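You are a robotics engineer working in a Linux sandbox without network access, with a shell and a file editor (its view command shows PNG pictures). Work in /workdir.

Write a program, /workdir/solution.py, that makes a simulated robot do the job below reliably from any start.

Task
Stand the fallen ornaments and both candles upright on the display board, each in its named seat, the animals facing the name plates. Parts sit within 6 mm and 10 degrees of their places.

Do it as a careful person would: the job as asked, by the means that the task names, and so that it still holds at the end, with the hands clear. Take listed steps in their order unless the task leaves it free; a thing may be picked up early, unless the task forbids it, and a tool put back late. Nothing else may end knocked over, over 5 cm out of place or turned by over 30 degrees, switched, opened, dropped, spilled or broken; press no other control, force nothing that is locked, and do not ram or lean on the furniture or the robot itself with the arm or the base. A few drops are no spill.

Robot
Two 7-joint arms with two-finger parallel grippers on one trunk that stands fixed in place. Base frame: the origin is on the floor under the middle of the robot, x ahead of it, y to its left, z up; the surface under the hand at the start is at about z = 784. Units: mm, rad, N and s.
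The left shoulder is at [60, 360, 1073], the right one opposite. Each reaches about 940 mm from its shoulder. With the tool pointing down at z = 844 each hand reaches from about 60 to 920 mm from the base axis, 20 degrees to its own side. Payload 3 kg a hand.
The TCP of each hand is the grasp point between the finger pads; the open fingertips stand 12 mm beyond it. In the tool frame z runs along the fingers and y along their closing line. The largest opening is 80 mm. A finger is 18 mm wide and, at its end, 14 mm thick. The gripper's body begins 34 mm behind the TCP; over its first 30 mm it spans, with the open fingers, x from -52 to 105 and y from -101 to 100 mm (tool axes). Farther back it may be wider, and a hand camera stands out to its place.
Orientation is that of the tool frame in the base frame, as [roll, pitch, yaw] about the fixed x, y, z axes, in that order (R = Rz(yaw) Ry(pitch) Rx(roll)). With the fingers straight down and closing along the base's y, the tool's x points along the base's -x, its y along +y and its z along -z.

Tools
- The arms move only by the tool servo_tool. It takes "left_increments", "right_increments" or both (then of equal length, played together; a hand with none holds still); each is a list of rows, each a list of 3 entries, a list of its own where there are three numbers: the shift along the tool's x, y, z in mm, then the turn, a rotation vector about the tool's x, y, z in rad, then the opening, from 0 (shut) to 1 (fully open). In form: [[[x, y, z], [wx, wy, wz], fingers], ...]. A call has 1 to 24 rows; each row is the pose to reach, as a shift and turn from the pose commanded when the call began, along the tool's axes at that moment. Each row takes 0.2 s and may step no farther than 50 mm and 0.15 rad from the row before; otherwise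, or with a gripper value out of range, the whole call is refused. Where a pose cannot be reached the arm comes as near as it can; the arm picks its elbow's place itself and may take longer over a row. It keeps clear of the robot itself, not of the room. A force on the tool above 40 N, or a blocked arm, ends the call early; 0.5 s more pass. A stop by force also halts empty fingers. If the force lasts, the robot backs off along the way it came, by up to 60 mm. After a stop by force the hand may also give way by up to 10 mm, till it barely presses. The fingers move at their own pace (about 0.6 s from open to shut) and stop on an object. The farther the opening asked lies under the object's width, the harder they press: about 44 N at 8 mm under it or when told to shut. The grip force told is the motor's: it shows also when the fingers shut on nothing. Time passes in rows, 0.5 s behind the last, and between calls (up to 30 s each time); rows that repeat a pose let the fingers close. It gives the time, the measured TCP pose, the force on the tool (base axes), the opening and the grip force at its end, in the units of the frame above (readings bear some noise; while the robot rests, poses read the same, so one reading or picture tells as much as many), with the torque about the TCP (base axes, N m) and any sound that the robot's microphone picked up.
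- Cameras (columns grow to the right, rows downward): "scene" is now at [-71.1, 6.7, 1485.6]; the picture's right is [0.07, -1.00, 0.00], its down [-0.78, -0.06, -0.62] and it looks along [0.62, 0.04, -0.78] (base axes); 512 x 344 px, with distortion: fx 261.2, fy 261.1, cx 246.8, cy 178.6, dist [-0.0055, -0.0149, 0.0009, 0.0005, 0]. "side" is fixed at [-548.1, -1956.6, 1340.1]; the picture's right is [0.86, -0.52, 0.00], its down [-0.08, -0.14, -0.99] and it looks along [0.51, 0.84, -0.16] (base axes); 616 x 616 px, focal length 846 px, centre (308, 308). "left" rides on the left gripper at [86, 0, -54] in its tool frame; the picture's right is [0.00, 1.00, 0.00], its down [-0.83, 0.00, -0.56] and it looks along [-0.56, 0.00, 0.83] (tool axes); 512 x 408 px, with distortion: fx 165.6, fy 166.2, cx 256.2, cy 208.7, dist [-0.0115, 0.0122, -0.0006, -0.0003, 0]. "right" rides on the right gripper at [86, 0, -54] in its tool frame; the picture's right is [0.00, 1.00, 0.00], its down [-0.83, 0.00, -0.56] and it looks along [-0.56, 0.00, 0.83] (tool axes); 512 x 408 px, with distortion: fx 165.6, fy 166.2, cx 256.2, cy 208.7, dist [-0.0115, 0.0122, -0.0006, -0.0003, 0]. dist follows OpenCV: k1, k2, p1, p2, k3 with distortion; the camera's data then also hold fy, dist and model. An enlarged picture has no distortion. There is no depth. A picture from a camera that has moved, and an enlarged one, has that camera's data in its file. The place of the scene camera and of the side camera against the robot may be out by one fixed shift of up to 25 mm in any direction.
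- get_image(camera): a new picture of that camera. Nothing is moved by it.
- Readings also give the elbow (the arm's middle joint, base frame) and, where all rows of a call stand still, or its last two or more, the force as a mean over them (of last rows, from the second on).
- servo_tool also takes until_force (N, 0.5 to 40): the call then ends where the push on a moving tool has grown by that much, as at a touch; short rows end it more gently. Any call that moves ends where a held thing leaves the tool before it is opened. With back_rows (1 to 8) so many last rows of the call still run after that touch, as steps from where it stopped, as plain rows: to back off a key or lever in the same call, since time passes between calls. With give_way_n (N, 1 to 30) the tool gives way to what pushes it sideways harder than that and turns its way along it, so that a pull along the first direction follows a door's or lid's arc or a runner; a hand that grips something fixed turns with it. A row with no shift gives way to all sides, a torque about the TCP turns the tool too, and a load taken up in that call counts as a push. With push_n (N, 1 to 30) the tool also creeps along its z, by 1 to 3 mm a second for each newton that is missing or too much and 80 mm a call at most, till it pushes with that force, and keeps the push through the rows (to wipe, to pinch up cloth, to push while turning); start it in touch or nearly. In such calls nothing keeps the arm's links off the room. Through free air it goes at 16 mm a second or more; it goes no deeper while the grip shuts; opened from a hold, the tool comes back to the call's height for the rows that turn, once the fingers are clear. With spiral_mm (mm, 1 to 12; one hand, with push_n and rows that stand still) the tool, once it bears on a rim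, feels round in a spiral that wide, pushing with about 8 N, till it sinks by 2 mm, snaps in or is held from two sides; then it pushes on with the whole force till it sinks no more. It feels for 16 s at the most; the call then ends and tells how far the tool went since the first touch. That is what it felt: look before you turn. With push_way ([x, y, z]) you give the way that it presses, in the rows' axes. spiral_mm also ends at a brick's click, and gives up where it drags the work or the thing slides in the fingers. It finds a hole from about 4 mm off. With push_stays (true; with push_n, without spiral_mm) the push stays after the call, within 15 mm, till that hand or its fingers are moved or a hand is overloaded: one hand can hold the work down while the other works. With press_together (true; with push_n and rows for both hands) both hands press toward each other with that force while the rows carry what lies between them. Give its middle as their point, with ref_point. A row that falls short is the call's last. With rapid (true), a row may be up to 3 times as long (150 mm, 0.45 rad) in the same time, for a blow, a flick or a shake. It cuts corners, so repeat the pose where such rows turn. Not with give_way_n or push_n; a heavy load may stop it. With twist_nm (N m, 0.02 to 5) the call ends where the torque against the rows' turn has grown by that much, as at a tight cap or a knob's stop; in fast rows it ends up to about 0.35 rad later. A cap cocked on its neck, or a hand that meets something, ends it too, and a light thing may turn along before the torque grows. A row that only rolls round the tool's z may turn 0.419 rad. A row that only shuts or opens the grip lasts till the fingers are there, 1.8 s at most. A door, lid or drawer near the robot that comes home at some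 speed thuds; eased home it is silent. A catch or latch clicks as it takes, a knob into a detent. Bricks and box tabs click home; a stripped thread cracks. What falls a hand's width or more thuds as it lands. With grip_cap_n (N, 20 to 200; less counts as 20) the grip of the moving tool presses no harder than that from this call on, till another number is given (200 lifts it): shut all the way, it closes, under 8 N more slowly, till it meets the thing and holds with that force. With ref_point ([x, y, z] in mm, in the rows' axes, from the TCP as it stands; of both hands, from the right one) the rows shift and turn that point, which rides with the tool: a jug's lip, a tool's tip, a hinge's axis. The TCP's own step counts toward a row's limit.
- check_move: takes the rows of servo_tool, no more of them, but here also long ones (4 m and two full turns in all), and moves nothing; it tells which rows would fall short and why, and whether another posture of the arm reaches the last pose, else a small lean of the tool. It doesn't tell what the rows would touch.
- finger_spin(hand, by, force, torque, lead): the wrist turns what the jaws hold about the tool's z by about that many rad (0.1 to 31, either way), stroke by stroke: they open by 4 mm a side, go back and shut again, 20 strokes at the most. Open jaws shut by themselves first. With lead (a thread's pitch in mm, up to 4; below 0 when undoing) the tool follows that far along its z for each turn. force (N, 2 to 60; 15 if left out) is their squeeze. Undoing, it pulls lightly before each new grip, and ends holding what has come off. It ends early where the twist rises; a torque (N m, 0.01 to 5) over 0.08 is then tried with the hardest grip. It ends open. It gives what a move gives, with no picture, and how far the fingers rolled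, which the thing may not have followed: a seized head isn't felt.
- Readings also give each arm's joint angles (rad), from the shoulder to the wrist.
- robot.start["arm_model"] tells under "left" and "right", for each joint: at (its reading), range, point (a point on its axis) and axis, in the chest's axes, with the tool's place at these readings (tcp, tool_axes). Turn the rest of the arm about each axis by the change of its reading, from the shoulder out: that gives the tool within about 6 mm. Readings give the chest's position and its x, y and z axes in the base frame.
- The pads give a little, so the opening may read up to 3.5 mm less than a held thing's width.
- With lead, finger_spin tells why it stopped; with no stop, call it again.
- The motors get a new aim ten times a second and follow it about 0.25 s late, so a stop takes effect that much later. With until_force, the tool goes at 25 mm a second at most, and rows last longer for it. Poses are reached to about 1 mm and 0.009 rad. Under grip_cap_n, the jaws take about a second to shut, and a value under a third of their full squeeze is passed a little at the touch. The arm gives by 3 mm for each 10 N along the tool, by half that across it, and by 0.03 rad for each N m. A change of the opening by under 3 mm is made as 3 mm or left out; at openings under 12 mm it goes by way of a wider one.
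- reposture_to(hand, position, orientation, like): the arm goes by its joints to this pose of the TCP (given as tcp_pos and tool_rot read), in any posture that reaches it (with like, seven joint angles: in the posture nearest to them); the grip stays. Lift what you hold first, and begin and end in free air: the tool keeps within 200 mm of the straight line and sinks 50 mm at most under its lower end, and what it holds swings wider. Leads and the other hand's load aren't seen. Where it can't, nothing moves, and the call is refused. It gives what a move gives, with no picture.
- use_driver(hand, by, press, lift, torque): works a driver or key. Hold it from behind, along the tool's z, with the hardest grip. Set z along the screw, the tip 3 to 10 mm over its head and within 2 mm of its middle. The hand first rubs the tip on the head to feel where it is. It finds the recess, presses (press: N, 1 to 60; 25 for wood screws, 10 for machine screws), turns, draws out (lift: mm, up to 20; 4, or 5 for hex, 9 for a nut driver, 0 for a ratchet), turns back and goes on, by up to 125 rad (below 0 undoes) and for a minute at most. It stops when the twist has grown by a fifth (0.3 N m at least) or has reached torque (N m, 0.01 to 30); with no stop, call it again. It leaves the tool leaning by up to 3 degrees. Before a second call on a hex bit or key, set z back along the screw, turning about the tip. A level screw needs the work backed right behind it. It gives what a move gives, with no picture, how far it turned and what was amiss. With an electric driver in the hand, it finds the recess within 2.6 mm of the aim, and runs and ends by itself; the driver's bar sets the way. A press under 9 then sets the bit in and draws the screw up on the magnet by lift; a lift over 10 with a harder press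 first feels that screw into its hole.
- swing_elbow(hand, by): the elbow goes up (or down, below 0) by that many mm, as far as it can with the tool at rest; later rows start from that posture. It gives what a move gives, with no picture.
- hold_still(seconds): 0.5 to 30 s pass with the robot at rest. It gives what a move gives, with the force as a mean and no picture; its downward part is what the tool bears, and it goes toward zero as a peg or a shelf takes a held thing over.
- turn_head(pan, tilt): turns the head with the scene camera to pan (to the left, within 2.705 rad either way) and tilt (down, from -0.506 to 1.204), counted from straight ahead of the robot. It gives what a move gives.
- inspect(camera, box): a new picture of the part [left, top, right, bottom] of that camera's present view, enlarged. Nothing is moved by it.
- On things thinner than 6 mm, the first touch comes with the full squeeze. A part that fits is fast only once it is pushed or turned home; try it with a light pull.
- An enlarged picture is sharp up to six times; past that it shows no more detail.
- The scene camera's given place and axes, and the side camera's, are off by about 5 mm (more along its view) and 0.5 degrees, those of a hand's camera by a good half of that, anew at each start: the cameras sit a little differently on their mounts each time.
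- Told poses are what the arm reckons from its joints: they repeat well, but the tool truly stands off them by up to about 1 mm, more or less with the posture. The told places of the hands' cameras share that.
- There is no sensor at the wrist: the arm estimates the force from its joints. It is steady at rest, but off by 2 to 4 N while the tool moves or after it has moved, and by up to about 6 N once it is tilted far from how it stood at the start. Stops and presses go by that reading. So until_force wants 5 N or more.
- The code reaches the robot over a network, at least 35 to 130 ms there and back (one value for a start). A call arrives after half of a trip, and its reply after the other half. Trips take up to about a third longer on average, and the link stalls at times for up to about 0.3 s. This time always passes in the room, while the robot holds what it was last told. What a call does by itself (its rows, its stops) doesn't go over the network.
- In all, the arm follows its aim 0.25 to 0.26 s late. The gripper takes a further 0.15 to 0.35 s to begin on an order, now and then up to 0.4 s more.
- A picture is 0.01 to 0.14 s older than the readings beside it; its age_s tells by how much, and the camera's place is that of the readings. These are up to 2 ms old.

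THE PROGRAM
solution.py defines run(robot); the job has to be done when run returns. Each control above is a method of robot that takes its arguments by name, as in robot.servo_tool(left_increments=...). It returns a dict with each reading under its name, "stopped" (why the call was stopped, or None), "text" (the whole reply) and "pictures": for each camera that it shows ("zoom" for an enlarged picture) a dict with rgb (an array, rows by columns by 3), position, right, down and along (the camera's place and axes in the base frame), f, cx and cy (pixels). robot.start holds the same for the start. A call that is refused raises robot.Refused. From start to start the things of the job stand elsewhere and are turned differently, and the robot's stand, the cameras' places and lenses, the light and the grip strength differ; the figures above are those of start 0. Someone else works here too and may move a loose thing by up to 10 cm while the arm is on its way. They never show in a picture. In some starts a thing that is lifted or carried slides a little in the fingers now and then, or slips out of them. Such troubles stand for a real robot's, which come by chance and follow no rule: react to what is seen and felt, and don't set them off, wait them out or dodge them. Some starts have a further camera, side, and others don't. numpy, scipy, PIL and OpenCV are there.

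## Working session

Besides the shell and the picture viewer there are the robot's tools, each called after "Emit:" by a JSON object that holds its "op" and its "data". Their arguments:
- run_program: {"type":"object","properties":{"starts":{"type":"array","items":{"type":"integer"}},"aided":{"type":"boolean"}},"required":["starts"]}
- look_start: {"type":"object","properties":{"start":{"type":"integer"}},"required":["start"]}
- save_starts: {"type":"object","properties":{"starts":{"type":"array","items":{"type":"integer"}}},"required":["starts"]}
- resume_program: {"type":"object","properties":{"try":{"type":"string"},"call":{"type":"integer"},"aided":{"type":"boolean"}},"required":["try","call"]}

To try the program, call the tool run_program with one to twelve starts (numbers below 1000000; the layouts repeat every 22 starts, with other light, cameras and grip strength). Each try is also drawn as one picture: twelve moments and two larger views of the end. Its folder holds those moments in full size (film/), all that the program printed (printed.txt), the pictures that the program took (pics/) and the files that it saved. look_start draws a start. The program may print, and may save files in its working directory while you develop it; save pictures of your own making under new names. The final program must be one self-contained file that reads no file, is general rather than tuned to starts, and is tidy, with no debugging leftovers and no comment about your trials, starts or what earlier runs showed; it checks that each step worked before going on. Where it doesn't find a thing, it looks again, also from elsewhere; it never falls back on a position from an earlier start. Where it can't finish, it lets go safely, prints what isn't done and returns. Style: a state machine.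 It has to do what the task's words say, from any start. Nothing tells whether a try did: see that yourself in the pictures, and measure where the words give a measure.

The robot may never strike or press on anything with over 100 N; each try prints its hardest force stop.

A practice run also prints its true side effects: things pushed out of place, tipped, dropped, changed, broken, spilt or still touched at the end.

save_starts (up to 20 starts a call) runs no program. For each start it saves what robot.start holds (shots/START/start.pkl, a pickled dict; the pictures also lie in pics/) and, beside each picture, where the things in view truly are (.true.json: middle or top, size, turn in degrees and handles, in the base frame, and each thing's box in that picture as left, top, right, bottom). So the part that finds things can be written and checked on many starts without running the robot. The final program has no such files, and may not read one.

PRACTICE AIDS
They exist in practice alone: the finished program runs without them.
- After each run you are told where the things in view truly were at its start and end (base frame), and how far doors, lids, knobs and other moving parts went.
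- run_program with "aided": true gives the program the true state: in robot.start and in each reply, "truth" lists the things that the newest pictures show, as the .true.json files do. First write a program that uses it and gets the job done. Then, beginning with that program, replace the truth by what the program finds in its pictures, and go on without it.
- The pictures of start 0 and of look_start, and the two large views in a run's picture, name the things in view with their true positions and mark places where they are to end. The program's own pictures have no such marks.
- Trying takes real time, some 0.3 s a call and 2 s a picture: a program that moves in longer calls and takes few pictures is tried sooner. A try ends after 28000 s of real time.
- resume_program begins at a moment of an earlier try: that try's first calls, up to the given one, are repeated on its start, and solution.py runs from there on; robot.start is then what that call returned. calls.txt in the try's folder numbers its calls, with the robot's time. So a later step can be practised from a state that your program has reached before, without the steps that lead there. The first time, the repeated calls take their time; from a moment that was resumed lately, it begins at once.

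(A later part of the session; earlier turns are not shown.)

```bash
cd /workdir && for k in 3 5 0 14; do echo == $k; cut -c1-220 runs/050_start$k/log.txt | grep -v "^   panda\|board" | head -48; done; cat /tmp/m6.txt
```

```text
== 3
align  call 0 view 0 t 0 real 0
survey  call 39 view 15 t 55 real 57
survey  call 51 view 27 t 55 real 148
   locate candle [29, 28] [0.91 0.43] moved [4.16 3.86] err[-0.4 -0.7 -1.6] tilt 87/89 yaw -85/-86.0
PUSH [833. 206. 807.] [802. 204. 806. -87.   1. -85.] 66.0
   tool left [ 0.54  0.54 -0.64] [0.45 0.45 0.77]
drag candle call 57 view 30 t 83 real 169
   locate candle [30, 29, 28] [0.94 0.68 0.49] moved [2.07 4.21] err[ 1.3 -1.6 -0.8] tilt 91/89 yaw -87/-86.0
      line 62 False [834.2 208.2 868.1] [0.4 0.3 0.6] [0.9, -0.5, 1.3]
      stop 63 servo_tool left stopped in row 11 (left hand): the force on the tool changed by as muc [833.6 207.3 852.9] [-0.9  1.8  0.9]
      line 63 True [833.6 207.3 852.9] [-0.2 -0.6  9.4] [-0.9, 1.8, 0.9]
      stop 64 servo_tool left stopped in row 4 (left hand): the force on the tool changed by as much [833.5 207.2 852.9] [-0.3  2.2  1.3]
      line 64 True [833.5 207.2 852.9] [-0.3 -0.7  9.4] [-0.3, 2.2, 1.3]
      line 65 False [833.4 207.6 852.9] [-0.1  0.4  2. ] [0.0, 0.9, 4.8]
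      line 66 False [866.8 215.5 852.8] [-0.6 -0.4 -0.1] [-2.6, -0.5, 5.3]
      line 68 False [850.1 211.8 897.6] [-0.7 -0.2  0.1] [0.3, -0.5, -0.7]
recover candle call 68 view 31 t 106 real 193
survey candle call 69 view 31 t 108 real 194
   locate candle [33, 32] [0.96 0.55] moved [4.56 3.55] err[ 1.5  2.1 -2. ] tilt 90/89 yaw -83/-85.0
PUSH [866. 217. 807.] [834. 213. 807. -90.   1. -83.] 32.0
   tool left [ 0.54  0.54 -0.64] [0.45 0.45 0.77]
drag candle call 78 view 34 t 120 real 214
   locate candle [34, 33, 32] [0.92 0.62 0.49] moved [4.14 2.44] err[ 1.3 -1.7 -0.3] tilt 91/89 yaw -86/-85.0
      line 82 False [853.5 218.7 866. ] [0.5 0.1 0.3] [0.1, 2.1, -0.8]
      stop 83 servo_tool left stopped in row 10 (left hand): the force on the tool changed by as muc [853.1 218.4 852.4] [-0.2  1.4  1.5]
      line 83 True [853.1 218.4 852.4] [ 0.1 -0.2 10.7] [-0.2, 1.4, 1.5]
      stop 84 servo_tool left stopped in row 4 (left hand): the force on the tool changed by as much [853.  218.2 852.4] [0.1 1.3 1.1]
      line 84 True [853.  218.2 852.4] [-0.  -0.4 10.7] [0.1, 1.3, 1.1]
      line 85 False [852.9 218.8 852.3] [-0.1  0.6  1.9] [-0.4, 0.7, 3.9]
      line 86 False [875.  221.5 852.4] [ 0.1 -0.7  0.1] [-3.4, 1.8, 4.8]
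      line 87 False [864.4 220.8 893.4] [ 0.4  0.5 -2.3] [0.6, 1.9, 0.2]
recover candle call 87 view 35 t 139 real 234
survey candle call 88 view 35 t 140 real 235
   locate candle [37, 36] [0.9  0.52] moved [2.22 0.79] err[ 1.8 -0.5 -1.9] tilt 91/89 yaw -86/-85.0
PUSH [887. 218. 807.] [856. 215. 808. -91.   1. -86.] 11.0
   tool left [ 0.77  0.   -0.64] [-0.64 -0.   -0.77]
drag candle call 97 view 38 t 152 real 255
   locate candle [38, 37, 36] [0.85 0.48 0.22] moved [4.25 8.01] err[ 3.8  2.4 -4.2] tilt 84/89 yaw -88/-85.0
      line 103 False [875.4 214.  866. ] [0.3 0.7 0.6] [-0.4, 1.0, -0.9]
      stop 104 servo_tool left stopped in row 10 (left hand): the force on the tool changed by as muc [875.4 213.4 852.2] [-0.7  1.5  1.1]
      line 104 True [875.4 213.4 852.2] [ 0.3  0.1 10.8] [-0.7, 1.5, 1.1]
      stop 105 servo_tool left stopped in row 4 (left hand): the force on the tool changed by as much [875.2 213.  852.2] [-1.2  1.8  2.3]
      line 105 True [875.2 213.  852.2] [ 0.1 -0.3 10.8] [-1.2, 1.8, 2.3]
      line 106 False [875.3 213.1 852.2] [0.1 0.1 2. ] [-2.4, 2.3, 3.0]
      line 107 False [886.1 217.  852. ] [ 0.6 -0.6 -0.2] [-1.9, 0.6, 3.2]
      line 108 False [880.2 216.6 892.8] [-0.1  1.1 -2.6] [-1.2, 2.2, -0.8]
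recover candle call 108 view 39 t 173 real 281
survey candle call 111 view 39 t 180 real 285
== 5
align  call 0 view 0 t 0 real 0
survey  call 38 view 15 t 55 real 55
survey  call 49 view 26 t 55 real 124
   locate candle [28, 27] [0.94 0.44] moved [3.79 2.15] err[-0.1 -1.  -1.8] tilt 90/89 yaw -117/-116.0
PUSH [841. 237. 807.] [ 813.  251.  807.  -90.   -1. -117.] 56.0
   tool left [ 0.75  0.43 -0.5 ] [ 0.5  -0.87  0.  ]
drag candle call 55 view 29 t 81 real 147
   TROUBLE the candle is not where it was
PUSH trouble the candle is not where it was
recover candle call 61 view 31 t 89 real 157
survey candle call 62 view 31 t 91 real 158
   locate candle [34, 33] [0.94 0.46] moved [3.41 1.82] err[ 0.  -1.  -1.5] tilt 90/89 yaw -117/-116.0
PUSH [841. 237. 808.] [ 813.  251.  807.  -90.   -1. -117.] 56.0
   tool left [ 0.75  0.43 -0.5 ] [ 0.5  -0.87  0.  ]
drag candle call 72 view 35 t 106 real 192
   TROUBLE the candle is not where it was
PUSH trouble the candle is not where it was
recover candle call 78 view 37 t 115 real 201
survey candle call 79 view 37 t 117 real 202
PUSH trouble the candle is not where it was
recover candle call 139 view 70 t 196 real 353
survey candle call 139 view 70 t 196 real 353
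PUSH trouble the candle is not where it was
recover candle call 200 view 105 t 280 real 455
survey candle call 200 view 105 t 280 real 455
PUSH trouble the candle is not where it was
recover candle call 243 view 132 t 329 real 521
survey candle call 243 view 132 t 329 real 521
end 301 163 410.1 613.3989326953888 136.320631932
== 0
align  call 0 view 0 t 0 real 0
survey  call 41 view 15 t 64 real 70
survey  call 53 view 27 t 64 real 161
   locate candle [29, 28] [0.87 0.53] moved [3.88 1.71] err[ 1.3  1.9 -1.2] tilt 90/89 yaw -78/-79.0
PUSH [835. 130. 808.] [805. 123. 808. -90.   1. -78.] 83.0
   tool left [ 0.61  0.61 -0.5 ] [ 0.71 -0.71  0.  ]
drag candle call 59 view 30 t 94 real 181
   TROUBLE the candle is not where it was
PUSH trouble the candle is not where it was
recover candle call 66 view 34 t 104 real 200
survey candle call 68 view 34 t 111 real 204
   locate candle [37, 36] [0.86 0.45] moved [4.78 1.92] err[ 1.2  2.2 -2.1] tilt 90/89 yaw -78/-79.0
PUSH [835. 130. 807.] [805. 124. 807. -90.  -1. -78.] 83.0
   tool left [ 0.61  0.61 -0.5 ] [ 0.71 -0.71  0.  ]
drag candle call 79 view 38 t 128 real 233
   TROUBLE the candle is not where it was
PUSH trouble the candle is not where it was
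recover candle call 84 view 40 t 138 real 244
survey candle call 86 view 40 t 143 real 247
end 136 61 221.4 356.78391790390015 58.700387949
== 14
align  call 0 view 0 t 0 real 0
survey  call 39 view 15 t 57 real 58
survey  call 50 view 26 t 57 real 129
   locate candle [28, 27] [0.94 0.48] moved [4.45 3.51] err[-0.8 -0.2 -2.5] tilt 87/89 yaw -74/-74.0
PUSH [814. 262. 806.] [784. 253. 805. -87.   0. -74.] 76.0
   tool left [ 0.75  0.43 -0.5 ] [ 0.5  -0.87  0.  ]
drag candle call 56 view 29 t 83 real 150
   TROUBLE the candle is not where it was
PUSH trouble the candle is not where it was
recover candle call 61 view 31 t 92 real 161
survey candle call 62 view 31 t 94 real 162
   locate candle [35, 34] [0.95 0.23] moved [5.6 5.1] err[-1.5 -0.6 -3.5] tilt 85/89 yaw -74/-74.0
PUSH [814. 261. 805.] [784. 253. 803. -85.   0. -74.] 76.0
   tool left [ 0.75  0.43 -0.5 ] [ 0.5  -0.87  0.  ]
drag candle call 73 view 36 t 109 real 197
   TROUBLE the candle is not where it was
PUSH trouble the candle is not where it was
recover candle call 78 view 38 t 117 real 206
survey candle call 79 view 38 t 119 real 207
PUSH trouble the candle is not where it was
recover candle call 121 view 64 t 173 real 318
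survey candle call 121 view 64 t 173 real 318
end 177 96 256.6 429.0811495780945 83.709167047
tiger rows x, columns y 0..360, per cell yaws 0..300
1 895 ...... ...... ...... ...... ...... ...... ......
1 870 .dc.cd .dd.cd .dd.cd .dd.c. ...... ...... ......
1 845 cdcccc cdcccc cddccc dddccd d..#.. ...... ......
1 820 cccccc cccccc cccccc dcdccd ...c.. ...... ......
1 770 cccccc cccccc cccccc ccdccc c.dc.c ..#... ....c.
2 895 ...... ...... ...... ...... ...... ...... ......
2 870 .dc.dd .dc.cd .dd.cd .dd.cd ...... ...... ......
2 845 cccccd cccccd cccccd dcdccd d..c.. ...... ......
2 820 cccccc cccccc cccccc dccc.d ...c.. ...... ......
2 770 cccccc cccccc cccccc cccccc cccccc ...... d..d..
bad 2 of 194 382
```

```bash
cd /workdir && python3 - <<'E'
import json,glob
for n in range(22):
    for f in glob.glob(f'shots/{n}/**/*.true.json',recursive=True):
        d=json.load(open(f)); T=d if isinstance(d,list) else d.get('things',d)
        t=[t for t in T if 'tray' in t['name']]
        b=[t for t in T if 'display board' in t['name']]
        if t and b: print(n,{k:v for k,v in t[0].items() if k in('centre','size','yaw')},b[0]['centre']); break
E
for k in 3 1 4 12; do echo == $k; cut -c1-200 runs/050_start$k/log.txt | grep -v "^   panda\|board" | awk '/PUSH/{p=1} p' | grep -v "^recover\|^survey\|as muc\|watch\|load\|sits\|lower" | tail -n +$([ $k = 3 ] && echo 32 || echo 1) | head -44; done
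```

```text
1 {'centre': [671.0, 153.0, 788.0], 'size': [460.0, 140.0, 9.0], 'yaw': -91.0} [518.0, 65.0, 792.0]
4 {'centre': [674.0, 126.0, 788.0], 'size': [460.0, 140.0, 9.0], 'yaw': -89.0} [518.0, 65.0, 792.0]
6 {'centre': [672.0, 130.0, 788.0], 'size': [460.0, 140.0, 9.0], 'yaw': -90.0} [518.0, 65.0, 792.0]
9 {'centre': [672.0, 130.0, 788.0], 'size': [460.0, 140.0, 9.0], 'yaw': -90.0} [518.0, 65.0, 792.0]
12 {'centre': [672.0, -20.0, 788.0], 'size': [460.0, 140.0, 9.0], 'yaw': -90.0} [518.0, -85.0, 792.0]
13 {'centre': [675.0, 12.0, 788.0], 'size': [460.0, 140.0, 9.0], 'yaw': -89.0} [518.0, -85.0, 792.0]
15 {'centre': [672.0, 130.0, 788.0], 'size': [460.0, 140.0, 9.0], 'yaw': -90.0} [518.0, 65.0, 792.0]
16 {'centre': [672.0, 130.0, 788.0], 'size': [460.0, 140.0, 9.0], 'yaw': -90.0} [518.0, 65.0, 792.0]
18 {'centre': [672.0, 80.0, 788.0], 'size': [460.0, 140.0, 9.0], 'yaw': -90.0} [518.0, 15.0, 792.0]
19 {'centre': [680.0, 177.0, 788.0], 'size': [460.0, 140.0, 9.0], 'yaw': -90.0} [518.0, 115.0, 792.0]
== 3
      line 108 False [880.2 216.6 892.8] [-0.1  1.1 -2.6] [-1.2, 2.2, -0.8]
   locate candle [41, 40] [0.87 0.53] moved [4.94 6.78] err[ 1.4  0.2 -0.6] tilt 90/89 yaw -84/-85.0
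PUSH [896. 223. 808.] [865. 220. 808. -90.   0. -84.] 1.0
PUSH done; can be gripped: False
choose  call 123 view 43 t 198 real 310
   locate candle [44, 43] [0.87 0.53] moved [0.4  0.18] err[ 1.8  0.4 -0.6] tilt 90/89 yaw -84/-85.0
finish candle call 128 view 45 t 205 real 325
end 131 45 215.0 331.8078866004944 48.977553568
== 1
PUSH [853. -15. 800.] [857. -45. 798.  87.   0. 171.] 236.0
   tool left [ 0.56 -0.32 -0.77] [0.5  0.87 0.  ]
drag tiger call 164 view 59 t 254 real 431
   locate tiger [59, 58, 57] [0.75 0.77 0.58] moved [0.77 2.03] err[ 1.  -0.8 -1.2] tilt 89/87 yaw 171/171.0
      line 174 False [864.8  -2.8 846.2] [-0.2  0.1 -0.7] [0.0, -0.8, 0.7]
      line 176 True [866.3  -2.4 828.5] [1.3 0.5 5.6] [0.2, -1.6, 0.7]
      line 177 True [866.   -3.6 828.7] [ 1.  -0.7  5.8] [-0.2, -1.4, 0.7]
      line 178 False [866.9  -2.5 828.4] [0.9 1.1 1.7] [-0.7, -2.2, 3.6]
      line 179 False [870.8  57.2 827. ] [-0.4 -0.1 -1.4] [0.0, -2.2, -0.1]
      line 180 False [867.5  27.7 876.2] [ 0.3  0.7 -0.7] [-0.2, -1.2, -1.5]
   locate tiger [64, 63] [0.87 0.45] moved [ 21.18 157.01] err[ 0.7 -4.2 -2.2] tilt 141/141 yaw 171/171.0
PUSH [854.  -2. 807.] [862. -22. 829. 142.  -8. 171.] 223.0
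   tool left [ 0.45 -0.45 -0.77] [0.71 0.71 0.  ]
drag tiger call 194 view 65 t 306 real 482
   locate tiger [65, 64, 63] [0.83 0.81 0.52] moved [1.57 0.29] err[ 0.5 -2.9 -1.4] tilt 141/141 yaw 171/171.0
      line 198 False [828.6  -6.4 871. ] [-0.1 -0.7  0.3] [0.5, -1.1, 0.1]
      line 199 True [828.9  -5.6 850. ] [0.2 0.1 3.3] [0.1, -2.1, 1.1]
      line 200 False [828.6  -5.9 849.2] [-0.1 -0.2  2.5] [0.6, -2.6, 4.2]
      line 201 False [829.3  -5.7 848.7] [0.7 0.2 1.5] [0.0, -3.5, 6.0]
      line 203 False [834.1  53.8 848.2] [ 0.4 -0.3 -0.5] [0.2, -1.2, -0.1]
      line 204 False [830.5  24.4 901. ] [-0.4  0.2  0.3] [1.3, -0.8, -0.8]
   locate tiger [70, 69] [0.82 0.52] moved [ 4.73 20.09] err[ 1.6 -3.8 -3.2] tilt 141/141 yaw 129/129.0
PUSH [853.  52. 806.] [846.  32. 827. 142.  -8. 129.] 169.0
   tool left [ 0.62 -0.17 -0.77] [ 0.74 -0.2   0.64]
drag tiger call 216 view 71 t 346 real 527
   locate tiger [71, 70, 69] [0.82 0.81 0.49] moved [2.53 0.27] err[ 0.3 -2.1 -1.9] tilt 141/141 yaw 129/129.0
      line 221 False [835.   64.3 872.7] [-0.6  0.3 -0.2] [0.8, -0.9, -0.1]
      line 222 False [835.6  64.4 848.7] [-0.   0.4 -0.2] [1.9, -1.6, 0.4]
   TROUBLE the left hand did not meet the top of the tiger
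PUSH trouble the left hand did not meet the top of the tiger
   locate tiger [76, 75] [0.84 0.47] moved [4.26 0.85] err[-1.5 -1.2 -2.1] tilt 88/87 yaw 129/130.0
PUSH [826.  42. 799.] [808.  16. 798.  88.   1. 129.] 184.0
   tool left [ 0.41 -0.11 -0.91] [-0.26 -0.97  0.  ]
drag tiger call 236 view 77 t 386 real 565
   locate tiger [77, 76, 75] [0.82 0.84 0.47] moved [0.32 0.46] err[-1.7 -1.4 -2.3] tilt 88/87 yaw 129/130.0
      line 240 False [827.2  75.9 845.5] [-0.7 -0.4 -0. ] [0.8, -1.0, 0.2]
      line 241 True [828.7  76.5 831.7] [ 0.8  0.2 10.2] [-0.4, -1.1, -0.6]
      line 242 True [828.6  76.4 831.8] [ 0.7  0.1 10.3] [0.3, -0.8, -0.2]
      line 243 False [828.8  76.5 831.7] [0.2 0.1 1.9] [0.1, -0.3, 2.4]
      line 244 False [842.9 134.  829.8] [-0.4 -0.7 -1.9] [0.1, -1.4, 0.0]
      line 245 False [835.9 106.2 875.3] [ 0.8  0.8 -0.2] [1.0, -1.5, -0.7]
   locate tiger [80, 79] [0.83 0.47] moved [8.41 4.66] err[-0.7 -1.2 -2.5] tilt 88/87 yaw 134/134.0
PUSH [835.  92. 799.] [820.  65. 798.  88.   0. 134.] 133.0
   tool left [ 0.45  0.45 -0.77] [ 0.71 -0.71  0.  ]
== 4
PUSH [675.  72. 806.] [ 661.   45.  812. -105.   -3.   -1.] 236.0
   tool left [-0.17 -0.04 -0.98] [ 0.95  0.25 -0.17]
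drag panda call 169 view 61 t 275 real 471
   locate panda [61, 60, 59] [0.72 0.67 0.55] moved [0.19 0.36] err[ 0.3  0.3 -1.4] tilt 104/103 yaw -1/-1.0
      line 173 False [640.7  54.3 855.2] [ 0.4  0.1 -0.8] [0.0, -0.3, -0.8]
      line 174 True [640.4  54.  836.6] [ 0.1 -0.2  4.6] [0.0, -0.5, -1.3]
      line 175 False [639.7  54.3 833.3] [-0.6  0.1  1.3] [0.7, -1.4, 0.3]
   TROUBLE the left hand did not meet the top of the panda
PUSH trouble the left hand did not meet the top of the panda
   locate panda [67, 66] [0.72 0.59] moved [3.4  0.33] err[-0.   0.1 -1.2] tilt 116/116 yaw -10/-10.0
PUSH [685.  94. 807.] [ 666.   72.  817. -116.   -9.  -10.] 219.0
   tool left [-0.17 -0.04 -0.98] [ 0.95  0.25 -0.17]
drag panda call 188 view 68 t 309 real 508
   locate panda [68, 67, 66] [0.78 0.7  0.59] moved [0.38 0.32] err[-0.   0.1 -0.9] tilt 116/116 yaw -11/-10.0
      line 192 False [674.4  77.3 861.9] [-0.1 -0.4  0.7] [0.0, 0.1, -1.4]
      line 193 False [674.7  77.9 836.4] [ 0.2  0.2 -0.8] [0.3, -0.5, -0.9]
   TROUBLE the left hand did not meet the top of the panda
PUSH trouble the left hand did not meet the top of the panda
PUSH trouble the panda is not where it was
   locate panda [82, 81] [0.65 0.48] moved [4.52 1.58] err[ 0.5 -1.  -1.7] tilt 92/91 yaw 8/8.0
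PUSH [692. 109. 804.] [684.  80. 806. -92.  -0.   8.] 207.0
   tool left [-0.17  0.   -0.98] [ 0.98  0.   -0.17]
drag panda call 219 view 83 t 363 real 574
   locate panda [83, 82, 81] [0.79 0.65 0.48] moved [0.23 1.01] err[ 0.4 -0.9 -1.6] tilt 92/91 yaw 8/8.0
      line 223 False [660.5  90.7 851.3] [ 0.3 -0.3 -0.1] [0.5, 0.4, -1.7]
      line 224 True [660.7  91.1 835.9] [0.5 0.1 8.5] [0.5, -0.8, -0.7]
      line 225 True [660.5  90.5 835.9] [ 0.3 -0.5  8.5] [0.4, -0.5, -0.3]
      line 226 False [660.7  90.6 835.6] [0.2 0.1 1.7] [0.0, -1.3, 2.4]
      line 227 False [717.8 109.1 833.4] [-0.2  0.8 -2.2] [-0.8, -0.9, -0.3]
      line 228 False [688.3  99.6 881.7] [-0.6 -0.3  0.3] [0.3, -1.1, -1.7]
   locate panda [90, 89] [0.77 0.54] moved [3.04 0.59] err[ 0.3 -0.  -1.3] tilt 116/116 yaw 11/11.0
PUSH [709. 144. 807.] [ 699.  117.  817. -117.   -9.   11.] 183.0
   tool left [-0.12 -0.12 -0.98] [ 0.7   0.7  -0.17]
drag panda call 241 view 91 t 404 real 619
   locate panda [91, 90, 89] [0.73 0.77 0.56] moved [0.42 0.1 ] err[ 0.2  0.3 -1. ] tilt 116/116 yaw 11/11.0
      line 245 False [706.8 124.  861. ] [ 0.1  0.3 -0.3] [-0.6, 0.2, -0.6]
      line 246 False [707.2 123.6 836.5] [ 0.5 -0.1 -0.8] [-0.1, 0.2, -0.8]
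   TROUBLE the left hand did not meet the top of the panda
PUSH trouble the left hand did not meet the top of the panda
PUSH trouble the panda is not where it was
   locate panda [105, 104] [0.78 0.51] moved [4.17 1.11] err[ 0.3  0.4 -1.2] tilt 84/84 yaw 16/16.0
PUSH [713. 160. 805.] [709. 130. 802. -84.   0.  16.] 177.0
   tool left [-0.   -0.17 -0.98] [ 1. -0.  0.]
drag panda call 272 view 106 t 455 real 677
== 12
PUSH [674.  41. 806.] [620.  36. 806.  90.  -4.  95.] 216.0
   tool left [-0.17 -0.04 -0.98] [ 0.95  0.25 -0.17]
drag spray call 181 view 64 t 307 real 497
   locate spray [64, 63, 62] [0.85 0.83 0.58] moved [0.42 1.98] err[ 0.1 -0.7 -0.5] tilt 91/90 yaw 94/-85.0
      line 185 False [633.6  28.9 853.9] [ 0.2 -0.5  0.5] [-0.9, 0.2, 0.5]
      line 186 True [633.6  29.3 838.3] [ 0.2 -0.1  8.9] [-0.3, 0.4, 0.9]
      line 187 True [633.5  29.6 838.2] [0.1 0.2 8.8] [-0.4, 0.3, 1.5]
      line 188 False [633.1  29.6 838. ] [-0.4  0.   1.8] [0.0, 0.6, 4.4]
      line 189 False [692.5  26.2 838. ] [-0.5 -0.5  0. ] [-4.1, -0.3, 6.3]
      line 190 False [664.   28.  880.9] [ 0.7  0.1 -2.5] [-0.6, -0.8, -0.6]
   locate spray [68, 67] [0.68 0.54] moved [13.48  3.72] err[-0.9 -0.7 -1.3] tilt 91/90 yaw 92/-87.0
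PUSH [720.  37. 805.] [666.  35. 806.  91.  -2.  92.] 170.0
   tool left [ 0.21  0.37 -0.91] [ 0.87 -0.5   0.  ]
drag spray call 203 view 69 t 346 real 541
   locate spray [69, 68, 67] [0.63 0.65 0.47] moved [1.42 1.4 ] err[-1.2 -0.9 -2.7] tilt 92/90 yaw 92/-87.0
      line 207 False [727.3  34.3 852.1] [ 0.8  0.2 -0.7] [-0.4, -1.0, 1.6]
      line 208 True [726.5  33.8 838.8] [-0.  -0.3 10. ] [-2.5, -1.5, 4.1]
      line 209 True [726.5  33.9 838.9] [-0.  -0.2 10.1] [-2.3, -1.6, 2.5]
      line 210 False [726.4  33.8 838.8] [-0.1 -0.1  1.9] [-1.9, -2.3, 3.8]
      line 211 False [785.5  31.4 838.5] [-0.8  0.2 -0.3] [-2.9, -1.5, 5.0]
      line 212 False [756.2  33.4 880.1] [-0.3  0.6 -2.7] [-0.9, -1.1, 0.1]
   locate spray [79, 78] [0.86 0.45] moved [ 6.29 10.78] err[-2.5 -0.1 -5.1] tilt 95/90 yaw 82/-97.0
PUSH [774.  37. 801.] [720.  44. 806.  95.  -4.  82.] 117.0
   tool left [ 0.41  0.11 -0.91] [ 0.26 -0.97  0.  ]
drag spray call 231 view 80 t 394 real 598
   locate spray [80, 79, 78] [0.96 0.88 0.62] moved [4.85 4.71] err[-0.8  0.3 -0.6] tilt 91/90 yaw 83/-97.0
      line 235 False [743.5  41.4 852.9] [-0.2 -0.2  0.1] [-1.1, -0.2, -0.4]
      line 236 True [743.9  41.5 839. ] [ 0.2 -0.1 10.2] [-1.0, 0.4, 1.5]
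      line 237 True [743.9  41.3 838.9] [ 0.2 -0.3 10.1] [-1.3, 0.1, 0.9]
      line 238 False [743.7  41.8 838.7] [-0.2  0.5  1.8] [-3.1, 0.9, 5.7]
      line 239 False [802.5  38.4 838.5] [-1.1  0.2 -0.2] [-3.4, 1.9, 5.5]
      line 240 False [774.6  39.7 880.7] [ 1.  -0.1 -2.1] [-1.3, 1.0, -0.4]
   locate spray [88, 87] [0.89 0.63] moved [25.5   1.55] err[-0.4  0.4  0.1] tilt 90/90 yaw 84/-96.0
PUSH [809.  35. 806.] [755.  41. 806.  90.  -2.  84.] 82.0
   tool left [ 0.3  -0.3  -0.91] [-0.64  0.64 -0.42]
drag spray call 258 view 89 t 439 real 651
   locate spray [89, 88, 87] [0.89 0.64 0.43] moved [1.37 3.35] err[0.1 1.4 0.9] tilt 91/90 yaw 85/-96.0
      line 262 False [784.   28.7 856.5] [0.2 0.8 0.2] [-0.4, -0.1, -0.2]
      line 263 True [784.   28.4 840.5] [0.2 0.5 8.2] [0.8, 1.2, 1.7]
      line 264 True [784.2  28.1 840.5] [0.4 0.2 8.2] [0.6, 1.0, 2.4]
      line 265 False [784.2  28.1 840.4] [0.  0.  1.9] [0.4, 1.1, 4.6]
      line 266 False [843.1  24.2 840.3] [-1.   0.  -0.1] [-6.3, 0.0, 6.1]
      line 267 False [814.5  26.  883.6] [ 0.8  0.  -2.7] [-1.6, 1.1, -1.0]
   locate spray [100, 99] [0.82 0.62] moved [20.52  5.49] err[-1.5  0.2  1. ] tilt 90/90 yaw 90/-90.0
```

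```bash
cd /workdir && PYTHONPATH=tools python3 - <<'E'
from sub import *
s=open('src/70_plans.py').read()
a=s.index('def fingertip_poses')
s=s[:a]+'''def fingertip_poses(thing):
    """Tool poses that rest the lowest edge of the shut fingertips on top of a thing, near its middle."""
    balls = thing.balls
    lengthwise = np.linalg.svd(balls[:, :2] - balls[:, :2].mean(0), full_matrices=False)[2][0]
    spots = apply(thing.pose, thing.shape.grips[0][0])[:2] + np.outer((0, 16, -16), lengthwise)
    domes = balls[:, 3] ** 2 - np.maximum(0, cdist(spots, balls[:, :2]) - 6) ** 2
    heights = np.where(domes > 0, balls[:, 2] + np.sqrt(np.abs(domes)), 0).max(1)
    attitudes = itertools.product(range(0, 360, 15), (10, 25, 40, 50, 60, 70), range(0, 360, 90))
    tools = np.array([hanging((0, 0, 0), yaw, lean) @ pose(turn(Z, roll)) for yaw, lean, roll in attitudes])
    corners = apply(tools, [(x, y, FINGERTIP) for x in (-9, 9) for y in (-14, 14)])
    tools[:, :3, 3] = [-tip[np.argsort(tip[:, 2])[:2]].mean(0) for tip in corners]
    return np.vstack([shifted(tools, (*spot, height)) for spot, height in zip(spots, heights)])


def freeing_pulls(cell, thing):
    """Shifts along the table that give a hand more room over the thing, the best first. They keep it off the loose tray."""
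    others = Obstacles([(cell.room, *box) for box in FURNITURE[1:]], cell.screens(thing))
    tray, least = Obstacles([(cell.room, *TRAY_BOX)], []), min(5, others.ball_gap(thing.balls[None])[0])
    pulls = np.array([turn(Z, yaw) @ X * length for length in DRAG_LENGTHS for yaw in range(0, 360, 30)])
    overhead = others.ball_gap(np.array([[(*(thing.centre + pull + Z * 110), 0)] for pull in (0 * X, *pulls)]))
    costs = crowding(overhead[1:] - overhead[0], 12, max(DRAG_LENGTHS))
    for part in (0.3, 0.6, 1):
        places = np.array([shifted(thing.pose, pull * part) for pull in pulls])
        balls = move_balls(places, thing.shape.balls)
        costs += edge_costs(cell, thing.shape, places) + np.where((others.ball_gap(balls) < least) | (tray.ball_gap(balls) < 0), np.inf, 0)
    return pulls[np.argsort(costs)[:np.isfinite(costs).sum()]]


def plan_drag(cell, thing):
    """A reach that sets the fingertips on a thing that cannot be gripped where it lies, to draw it to the reach's place."""
    obstacles, tools = cell.obstacles(without=thing), fingertip_poses(thing)
    tools = tools[(obstacles.hand_gap(tools, 0) > 3) & (cell.obstacles().hand_gap(shifted(tools, Z * 6), 0) > 1)]
    for pull in freeing_pulls(cell, thing)[:4] if len(tools) and not plan_pick(cell, thing, ("clear",)) else ():
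        ways = np.stack([shifted(tools, shift) for shift in (Z * HOVER + pull / 2, pull, pull / 2, Z * 15, 0 * Z)], 1)
        costs = crowding(clearance(obstacles, ways, 0), 3, 15)
        found = [next(reaches(hand, ways, costs, cell.obstacles(hand, parked=True)), None) for hand in cell.hands.values()]
        if any(found):
            reach = min(filter(None, found), key=lambda one: one.cost)
            reach.place = shifted(thing.pose, pull)
            return reach
    return None
'''
open('src/70_plans.py','w').write(s)
sub('src/70_plans.py','''STANDING_HEADROOM, LONGEST_DROP, DRAG_LENGTH = 6.0, 10.0, 60.0
''','''STANDING_HEADROOM, LONGEST_DROP = 6.0, 10.0
DRAG_LENGTHS = (60.0, 30.0)
''')
sub('src/36_room.py','''BEHIND_BOARD =''','''TRAY_BOX = ((78, -175, -20), (236, 335, 60))
BEHIND_BOARD =''')
s=open('src/80_skills.py').read()
a=s.index('def drag_out'); b=s.index('def sits_in')
s=s[:a]+'''def drag_out(thing, reach):
    """Presses lightly on top of the thing with the shut fingers and draws it along the table to the reach's place."""
    hand = reach.hand
    hand.other.park()
    hand.open(0)
    reach.enter()
    thing.picks["drag"] += 1
    if hand.line(shifted(reach.goal, Z * 15), 6, PULL_N) or hand.feel(shifted(reach.goal, -Z * 10), 2) < 1.5:
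        raise Trouble(f"the {hand.name} hand did not meet the top of the {thing.name}")
    hand.line(shifted(hand.tool, -Z * DRAG_PRESS))
    start = hand.tool
    hand.line(shifted(start, (reach.place - thing.pose)[:3, 3]), 4, DRAG_N)
    thing.pose = shifted(thing.pose, (hand.tool - start)[:3, 3] * (1, 1, 0))
    hand.line(reach.entry, 6, PULL_N)


'''+s[b:]
open('src/80_skills.py','w').write(s)
sub('src/80_skills.py','DRAG_PRESS, DRAG_N = 2.0, 25.0','DRAG_PRESS, DRAG_N = 2.5, 25.0')
sub('src/90_job.py','drag_out(self.thing, self.reach, self.views)','drag_out(self.thing, self.reach)')
E
cat > dev/w2.py <<'E'
d=load_rec('050_start3'); c=cell_at(d,len(d['views'])-1,3)
t=max([t for t in c.things if t.name=='candle'],key=lambda t:t.centre[0]); print(t.centre,t.pose[:3,2],c.freshener[:3,3],c.room[:3,3])
print(freeing_pulls(c,t))
tools=fingertip_poses(t); o=c.obstacles(without=t)
g=o.hand_gap(tools,0); e=c.obstacles().hand_gap(shifted(tools,Z*6),0)
for k in np.argsort(-g)[:12]:
    T=tools[k]; print(g[k].round(1),e[k].round(1),'z',T[:3,2],'y',T[:3,1],'x',T[:3,0],T[:3,3].round(),[np.isfinite(h.arm.postures(T[None])[1]).any() for h in c.hands.values()])
r=plan_drag(c,t); print(r and (r.goal,r.cost))
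E
tools/run.sh dev/w2.py
```

```text
[896.42 223.25 808.37] [1.   0.1  0.01] [836.57 334.09 784.09] [518.35  65.45 800.99]
[[-51.96 -30.     0.  ]
 [-60.     0.     0.  ]
 [-30.   -51.96   0.  ]
 [-30.     0.     0.  ]
 [-25.98 -15.     0.  ]
 [-25.98  15.     0.  ]
 [-15.   -25.98   0.  ]
 [-15.    25.98   0.  ]]
11.2 4.1 z [ 0.77  0.   -0.64] y [-0.64 -0.   -0.77] x [ 0. -1.  0.] [880. 222. 851.] [np.True_, np.False_]
8.4 4.1 z [ 0.54  0.54 -0.64] y [0.45 0.45 0.77] x [-0.71  0.71 -0.  ] [880. 222. 851.] [np.True_, np.False_]
7.3 4.1 z [ 0.74  0.2  -0.64] y [-0.62 -0.17 -0.77] x [ 0.26 -0.97  0.  ] [880. 222. 851.] [np.True_, np.False_]
7.1 4.1 z [ 0.81  0.47 -0.34] y [ 0.5  -0.87  0.  ] x [0.3  0.17 0.94] [873. 218. 845.] [np.True_, np.False_]
6.4 4.1 z [ 0.66  0.38 -0.64] y [-0.56 -0.32 -0.77] x [ 0.5  -0.87  0.  ] [880. 222. 851.] [np.True_, np.False_]
3.4 2.5 z [ 0.66  0.38 -0.64] y [0.56 0.32 0.77] x [-0.5   0.87 -0.  ] [880. 222. 851.] [np.True_, np.False_]
2.4 2.4 z [ 0.32  0.56 -0.77] y [0.38 0.66 0.64] x [-0.87  0.5  -0.  ] [882. 224. 851.] [np.True_, np.False_]
2.1 2.1 z [ 0.66  0.66 -0.34] y [ 0.71 -0.71  0.  ] x [0.24 0.24 0.94] [874. 216. 845.] [np.True_, np.False_]
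1.8 1.8 z [ 0.54  0.54 -0.64] y [-0.45 -0.45 -0.77] x [ 0.71 -0.71  0.  ] [880. 222. 851.] [np.True_, np.False_]
1.6 1.6 z [ 0.17  0.62 -0.77] y [0.2  0.74 0.64] x [-0.97  0.26 -0.  ] [881. 225. 851.] [np.False_, np.False_]
0.5 2.0 z [ 0.75  0.43 -0.5 ] y [-0.5   0.87  0.  ] x [-0.43 -0.25 -0.87] [875. 219. 846.] [np.True_, np.False_]
0.5 2.0 z [ 0.75  0.43 -0.5 ] y [ 0.5  -0.87  0.  ] x [0.43 0.25 0.87] [875. 219. 846.] [np.True_, np.False_]
(array([[ -0.71,   0.45,   0.54, 880.11],
       [  0.71,   0.45,   0.54, 221.55],
       [ -0.  ,   0.77,  -0.64, 851.14],
       [  0.  ,   0.  ,   0.  ,   1.  ]]), np.float64(1.3648096844295154))
```

```bash
cd /workdir && PYTHONPATH=tools python3 - <<'E'
from sub import *
sub('src/70_plans.py','np.outer((0, 16, -16), lengthwise)','np.outer((0, 11, -11, 22, -22), lengthwise)')
sub('src/70_plans.py','''    tools = tools[(obstacles.hand_gap(tools, 0) > 3) & (cell.obstacles().hand_gap(shifted(tools, Z * 6), 0) > 1)]
''','''    tools = tools[(clearance(obstacles, tools[:, None], 0) > 3) & (clearance(cell.obstacles(), shifted(tools, Z * 6)[:, None], 0) > 1)]
''')
sub('src/70_plans.py','''        costs = crowding(clearance(obstacles, ways, 0), 3, 15)
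''','''        costs = crowding(clearance(obstacles, ways, 0), 3, 15) + np.linalg.norm(tools[:, :2, 3] - thing.centre[:2], axis=1) / 40
''')
sub('dev/push.py','''PLAN={3:''','''OLD={3:''')
sub('dev/push.py','''def only(j''','''PLAN={3:('candle',(),[(897,222)]),5:('candle',(),[(897,238)]),0:('candle',(),[(897,160)]),14:('candle',(),[(885,250)]),
      7:('spray',('candle',),[(800,130),(890,150)]),12:('spray',('candle',),[(800,0),(880,50)]),
      1:('tiger',('candle',),[(865,215)]),4:('panda',('candle',),[(810,130),(885,190)])}
def relay(j,t,x,y):
    global plan_laying
    c=j.cell; old=plan_laying
    def laying(hand,thing,grasp,frame):
        places=np.array([thing.shape.resting(turn(Z,yaw)@frame[:3,:3],(x,y,TABLE_HEIGHT+2)) for yaw in range(0,360,15)])
        return plan_lowering(hand,thing,grasp,places,np.zeros(len(places)),5)
    plan_laying=laying; j.thing,j.purposes=t,CLEAR; j.views=examine(c,t); j.reach=plan_pick(c,t,CLEAR); state=j.pick
    while state!=j.survey: state=state()
    plan_laying=old; j.survey()
def only(j''')
sub('dev/push.py','''        for target in targets:
''','''        if len(targets)>1: t.setbacks=0; relay(j,t,*targets[0])
        for target in targets[-1:]:
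''')
sub('dev/push.py','''t.setbacks=0; j.survey(); j.thing=t;''','''t.setbacks=0; j.survey()
                    if t.pose is None: continue
                    j.thing=t;''')
E
time tools/run.sh dev/w2.py | tail -4; tools/build.sh dev/record.py dev/trace.py dev/push.py
```

```text
(array([[ -0.71,   0.45,   0.54, 874.14],
       [  0.71,   0.45,   0.54, 220.97],
       [ -0.  ,   0.77,  -0.64, 850.97],
       [  0.  ,   0.  ,   0.  ,   1.  ]]), np.float64(1.4907627405486323))
2935 /workdir/solution.py
real	0m11.419s
user	0m4.513s
sys	0m1.581s
```

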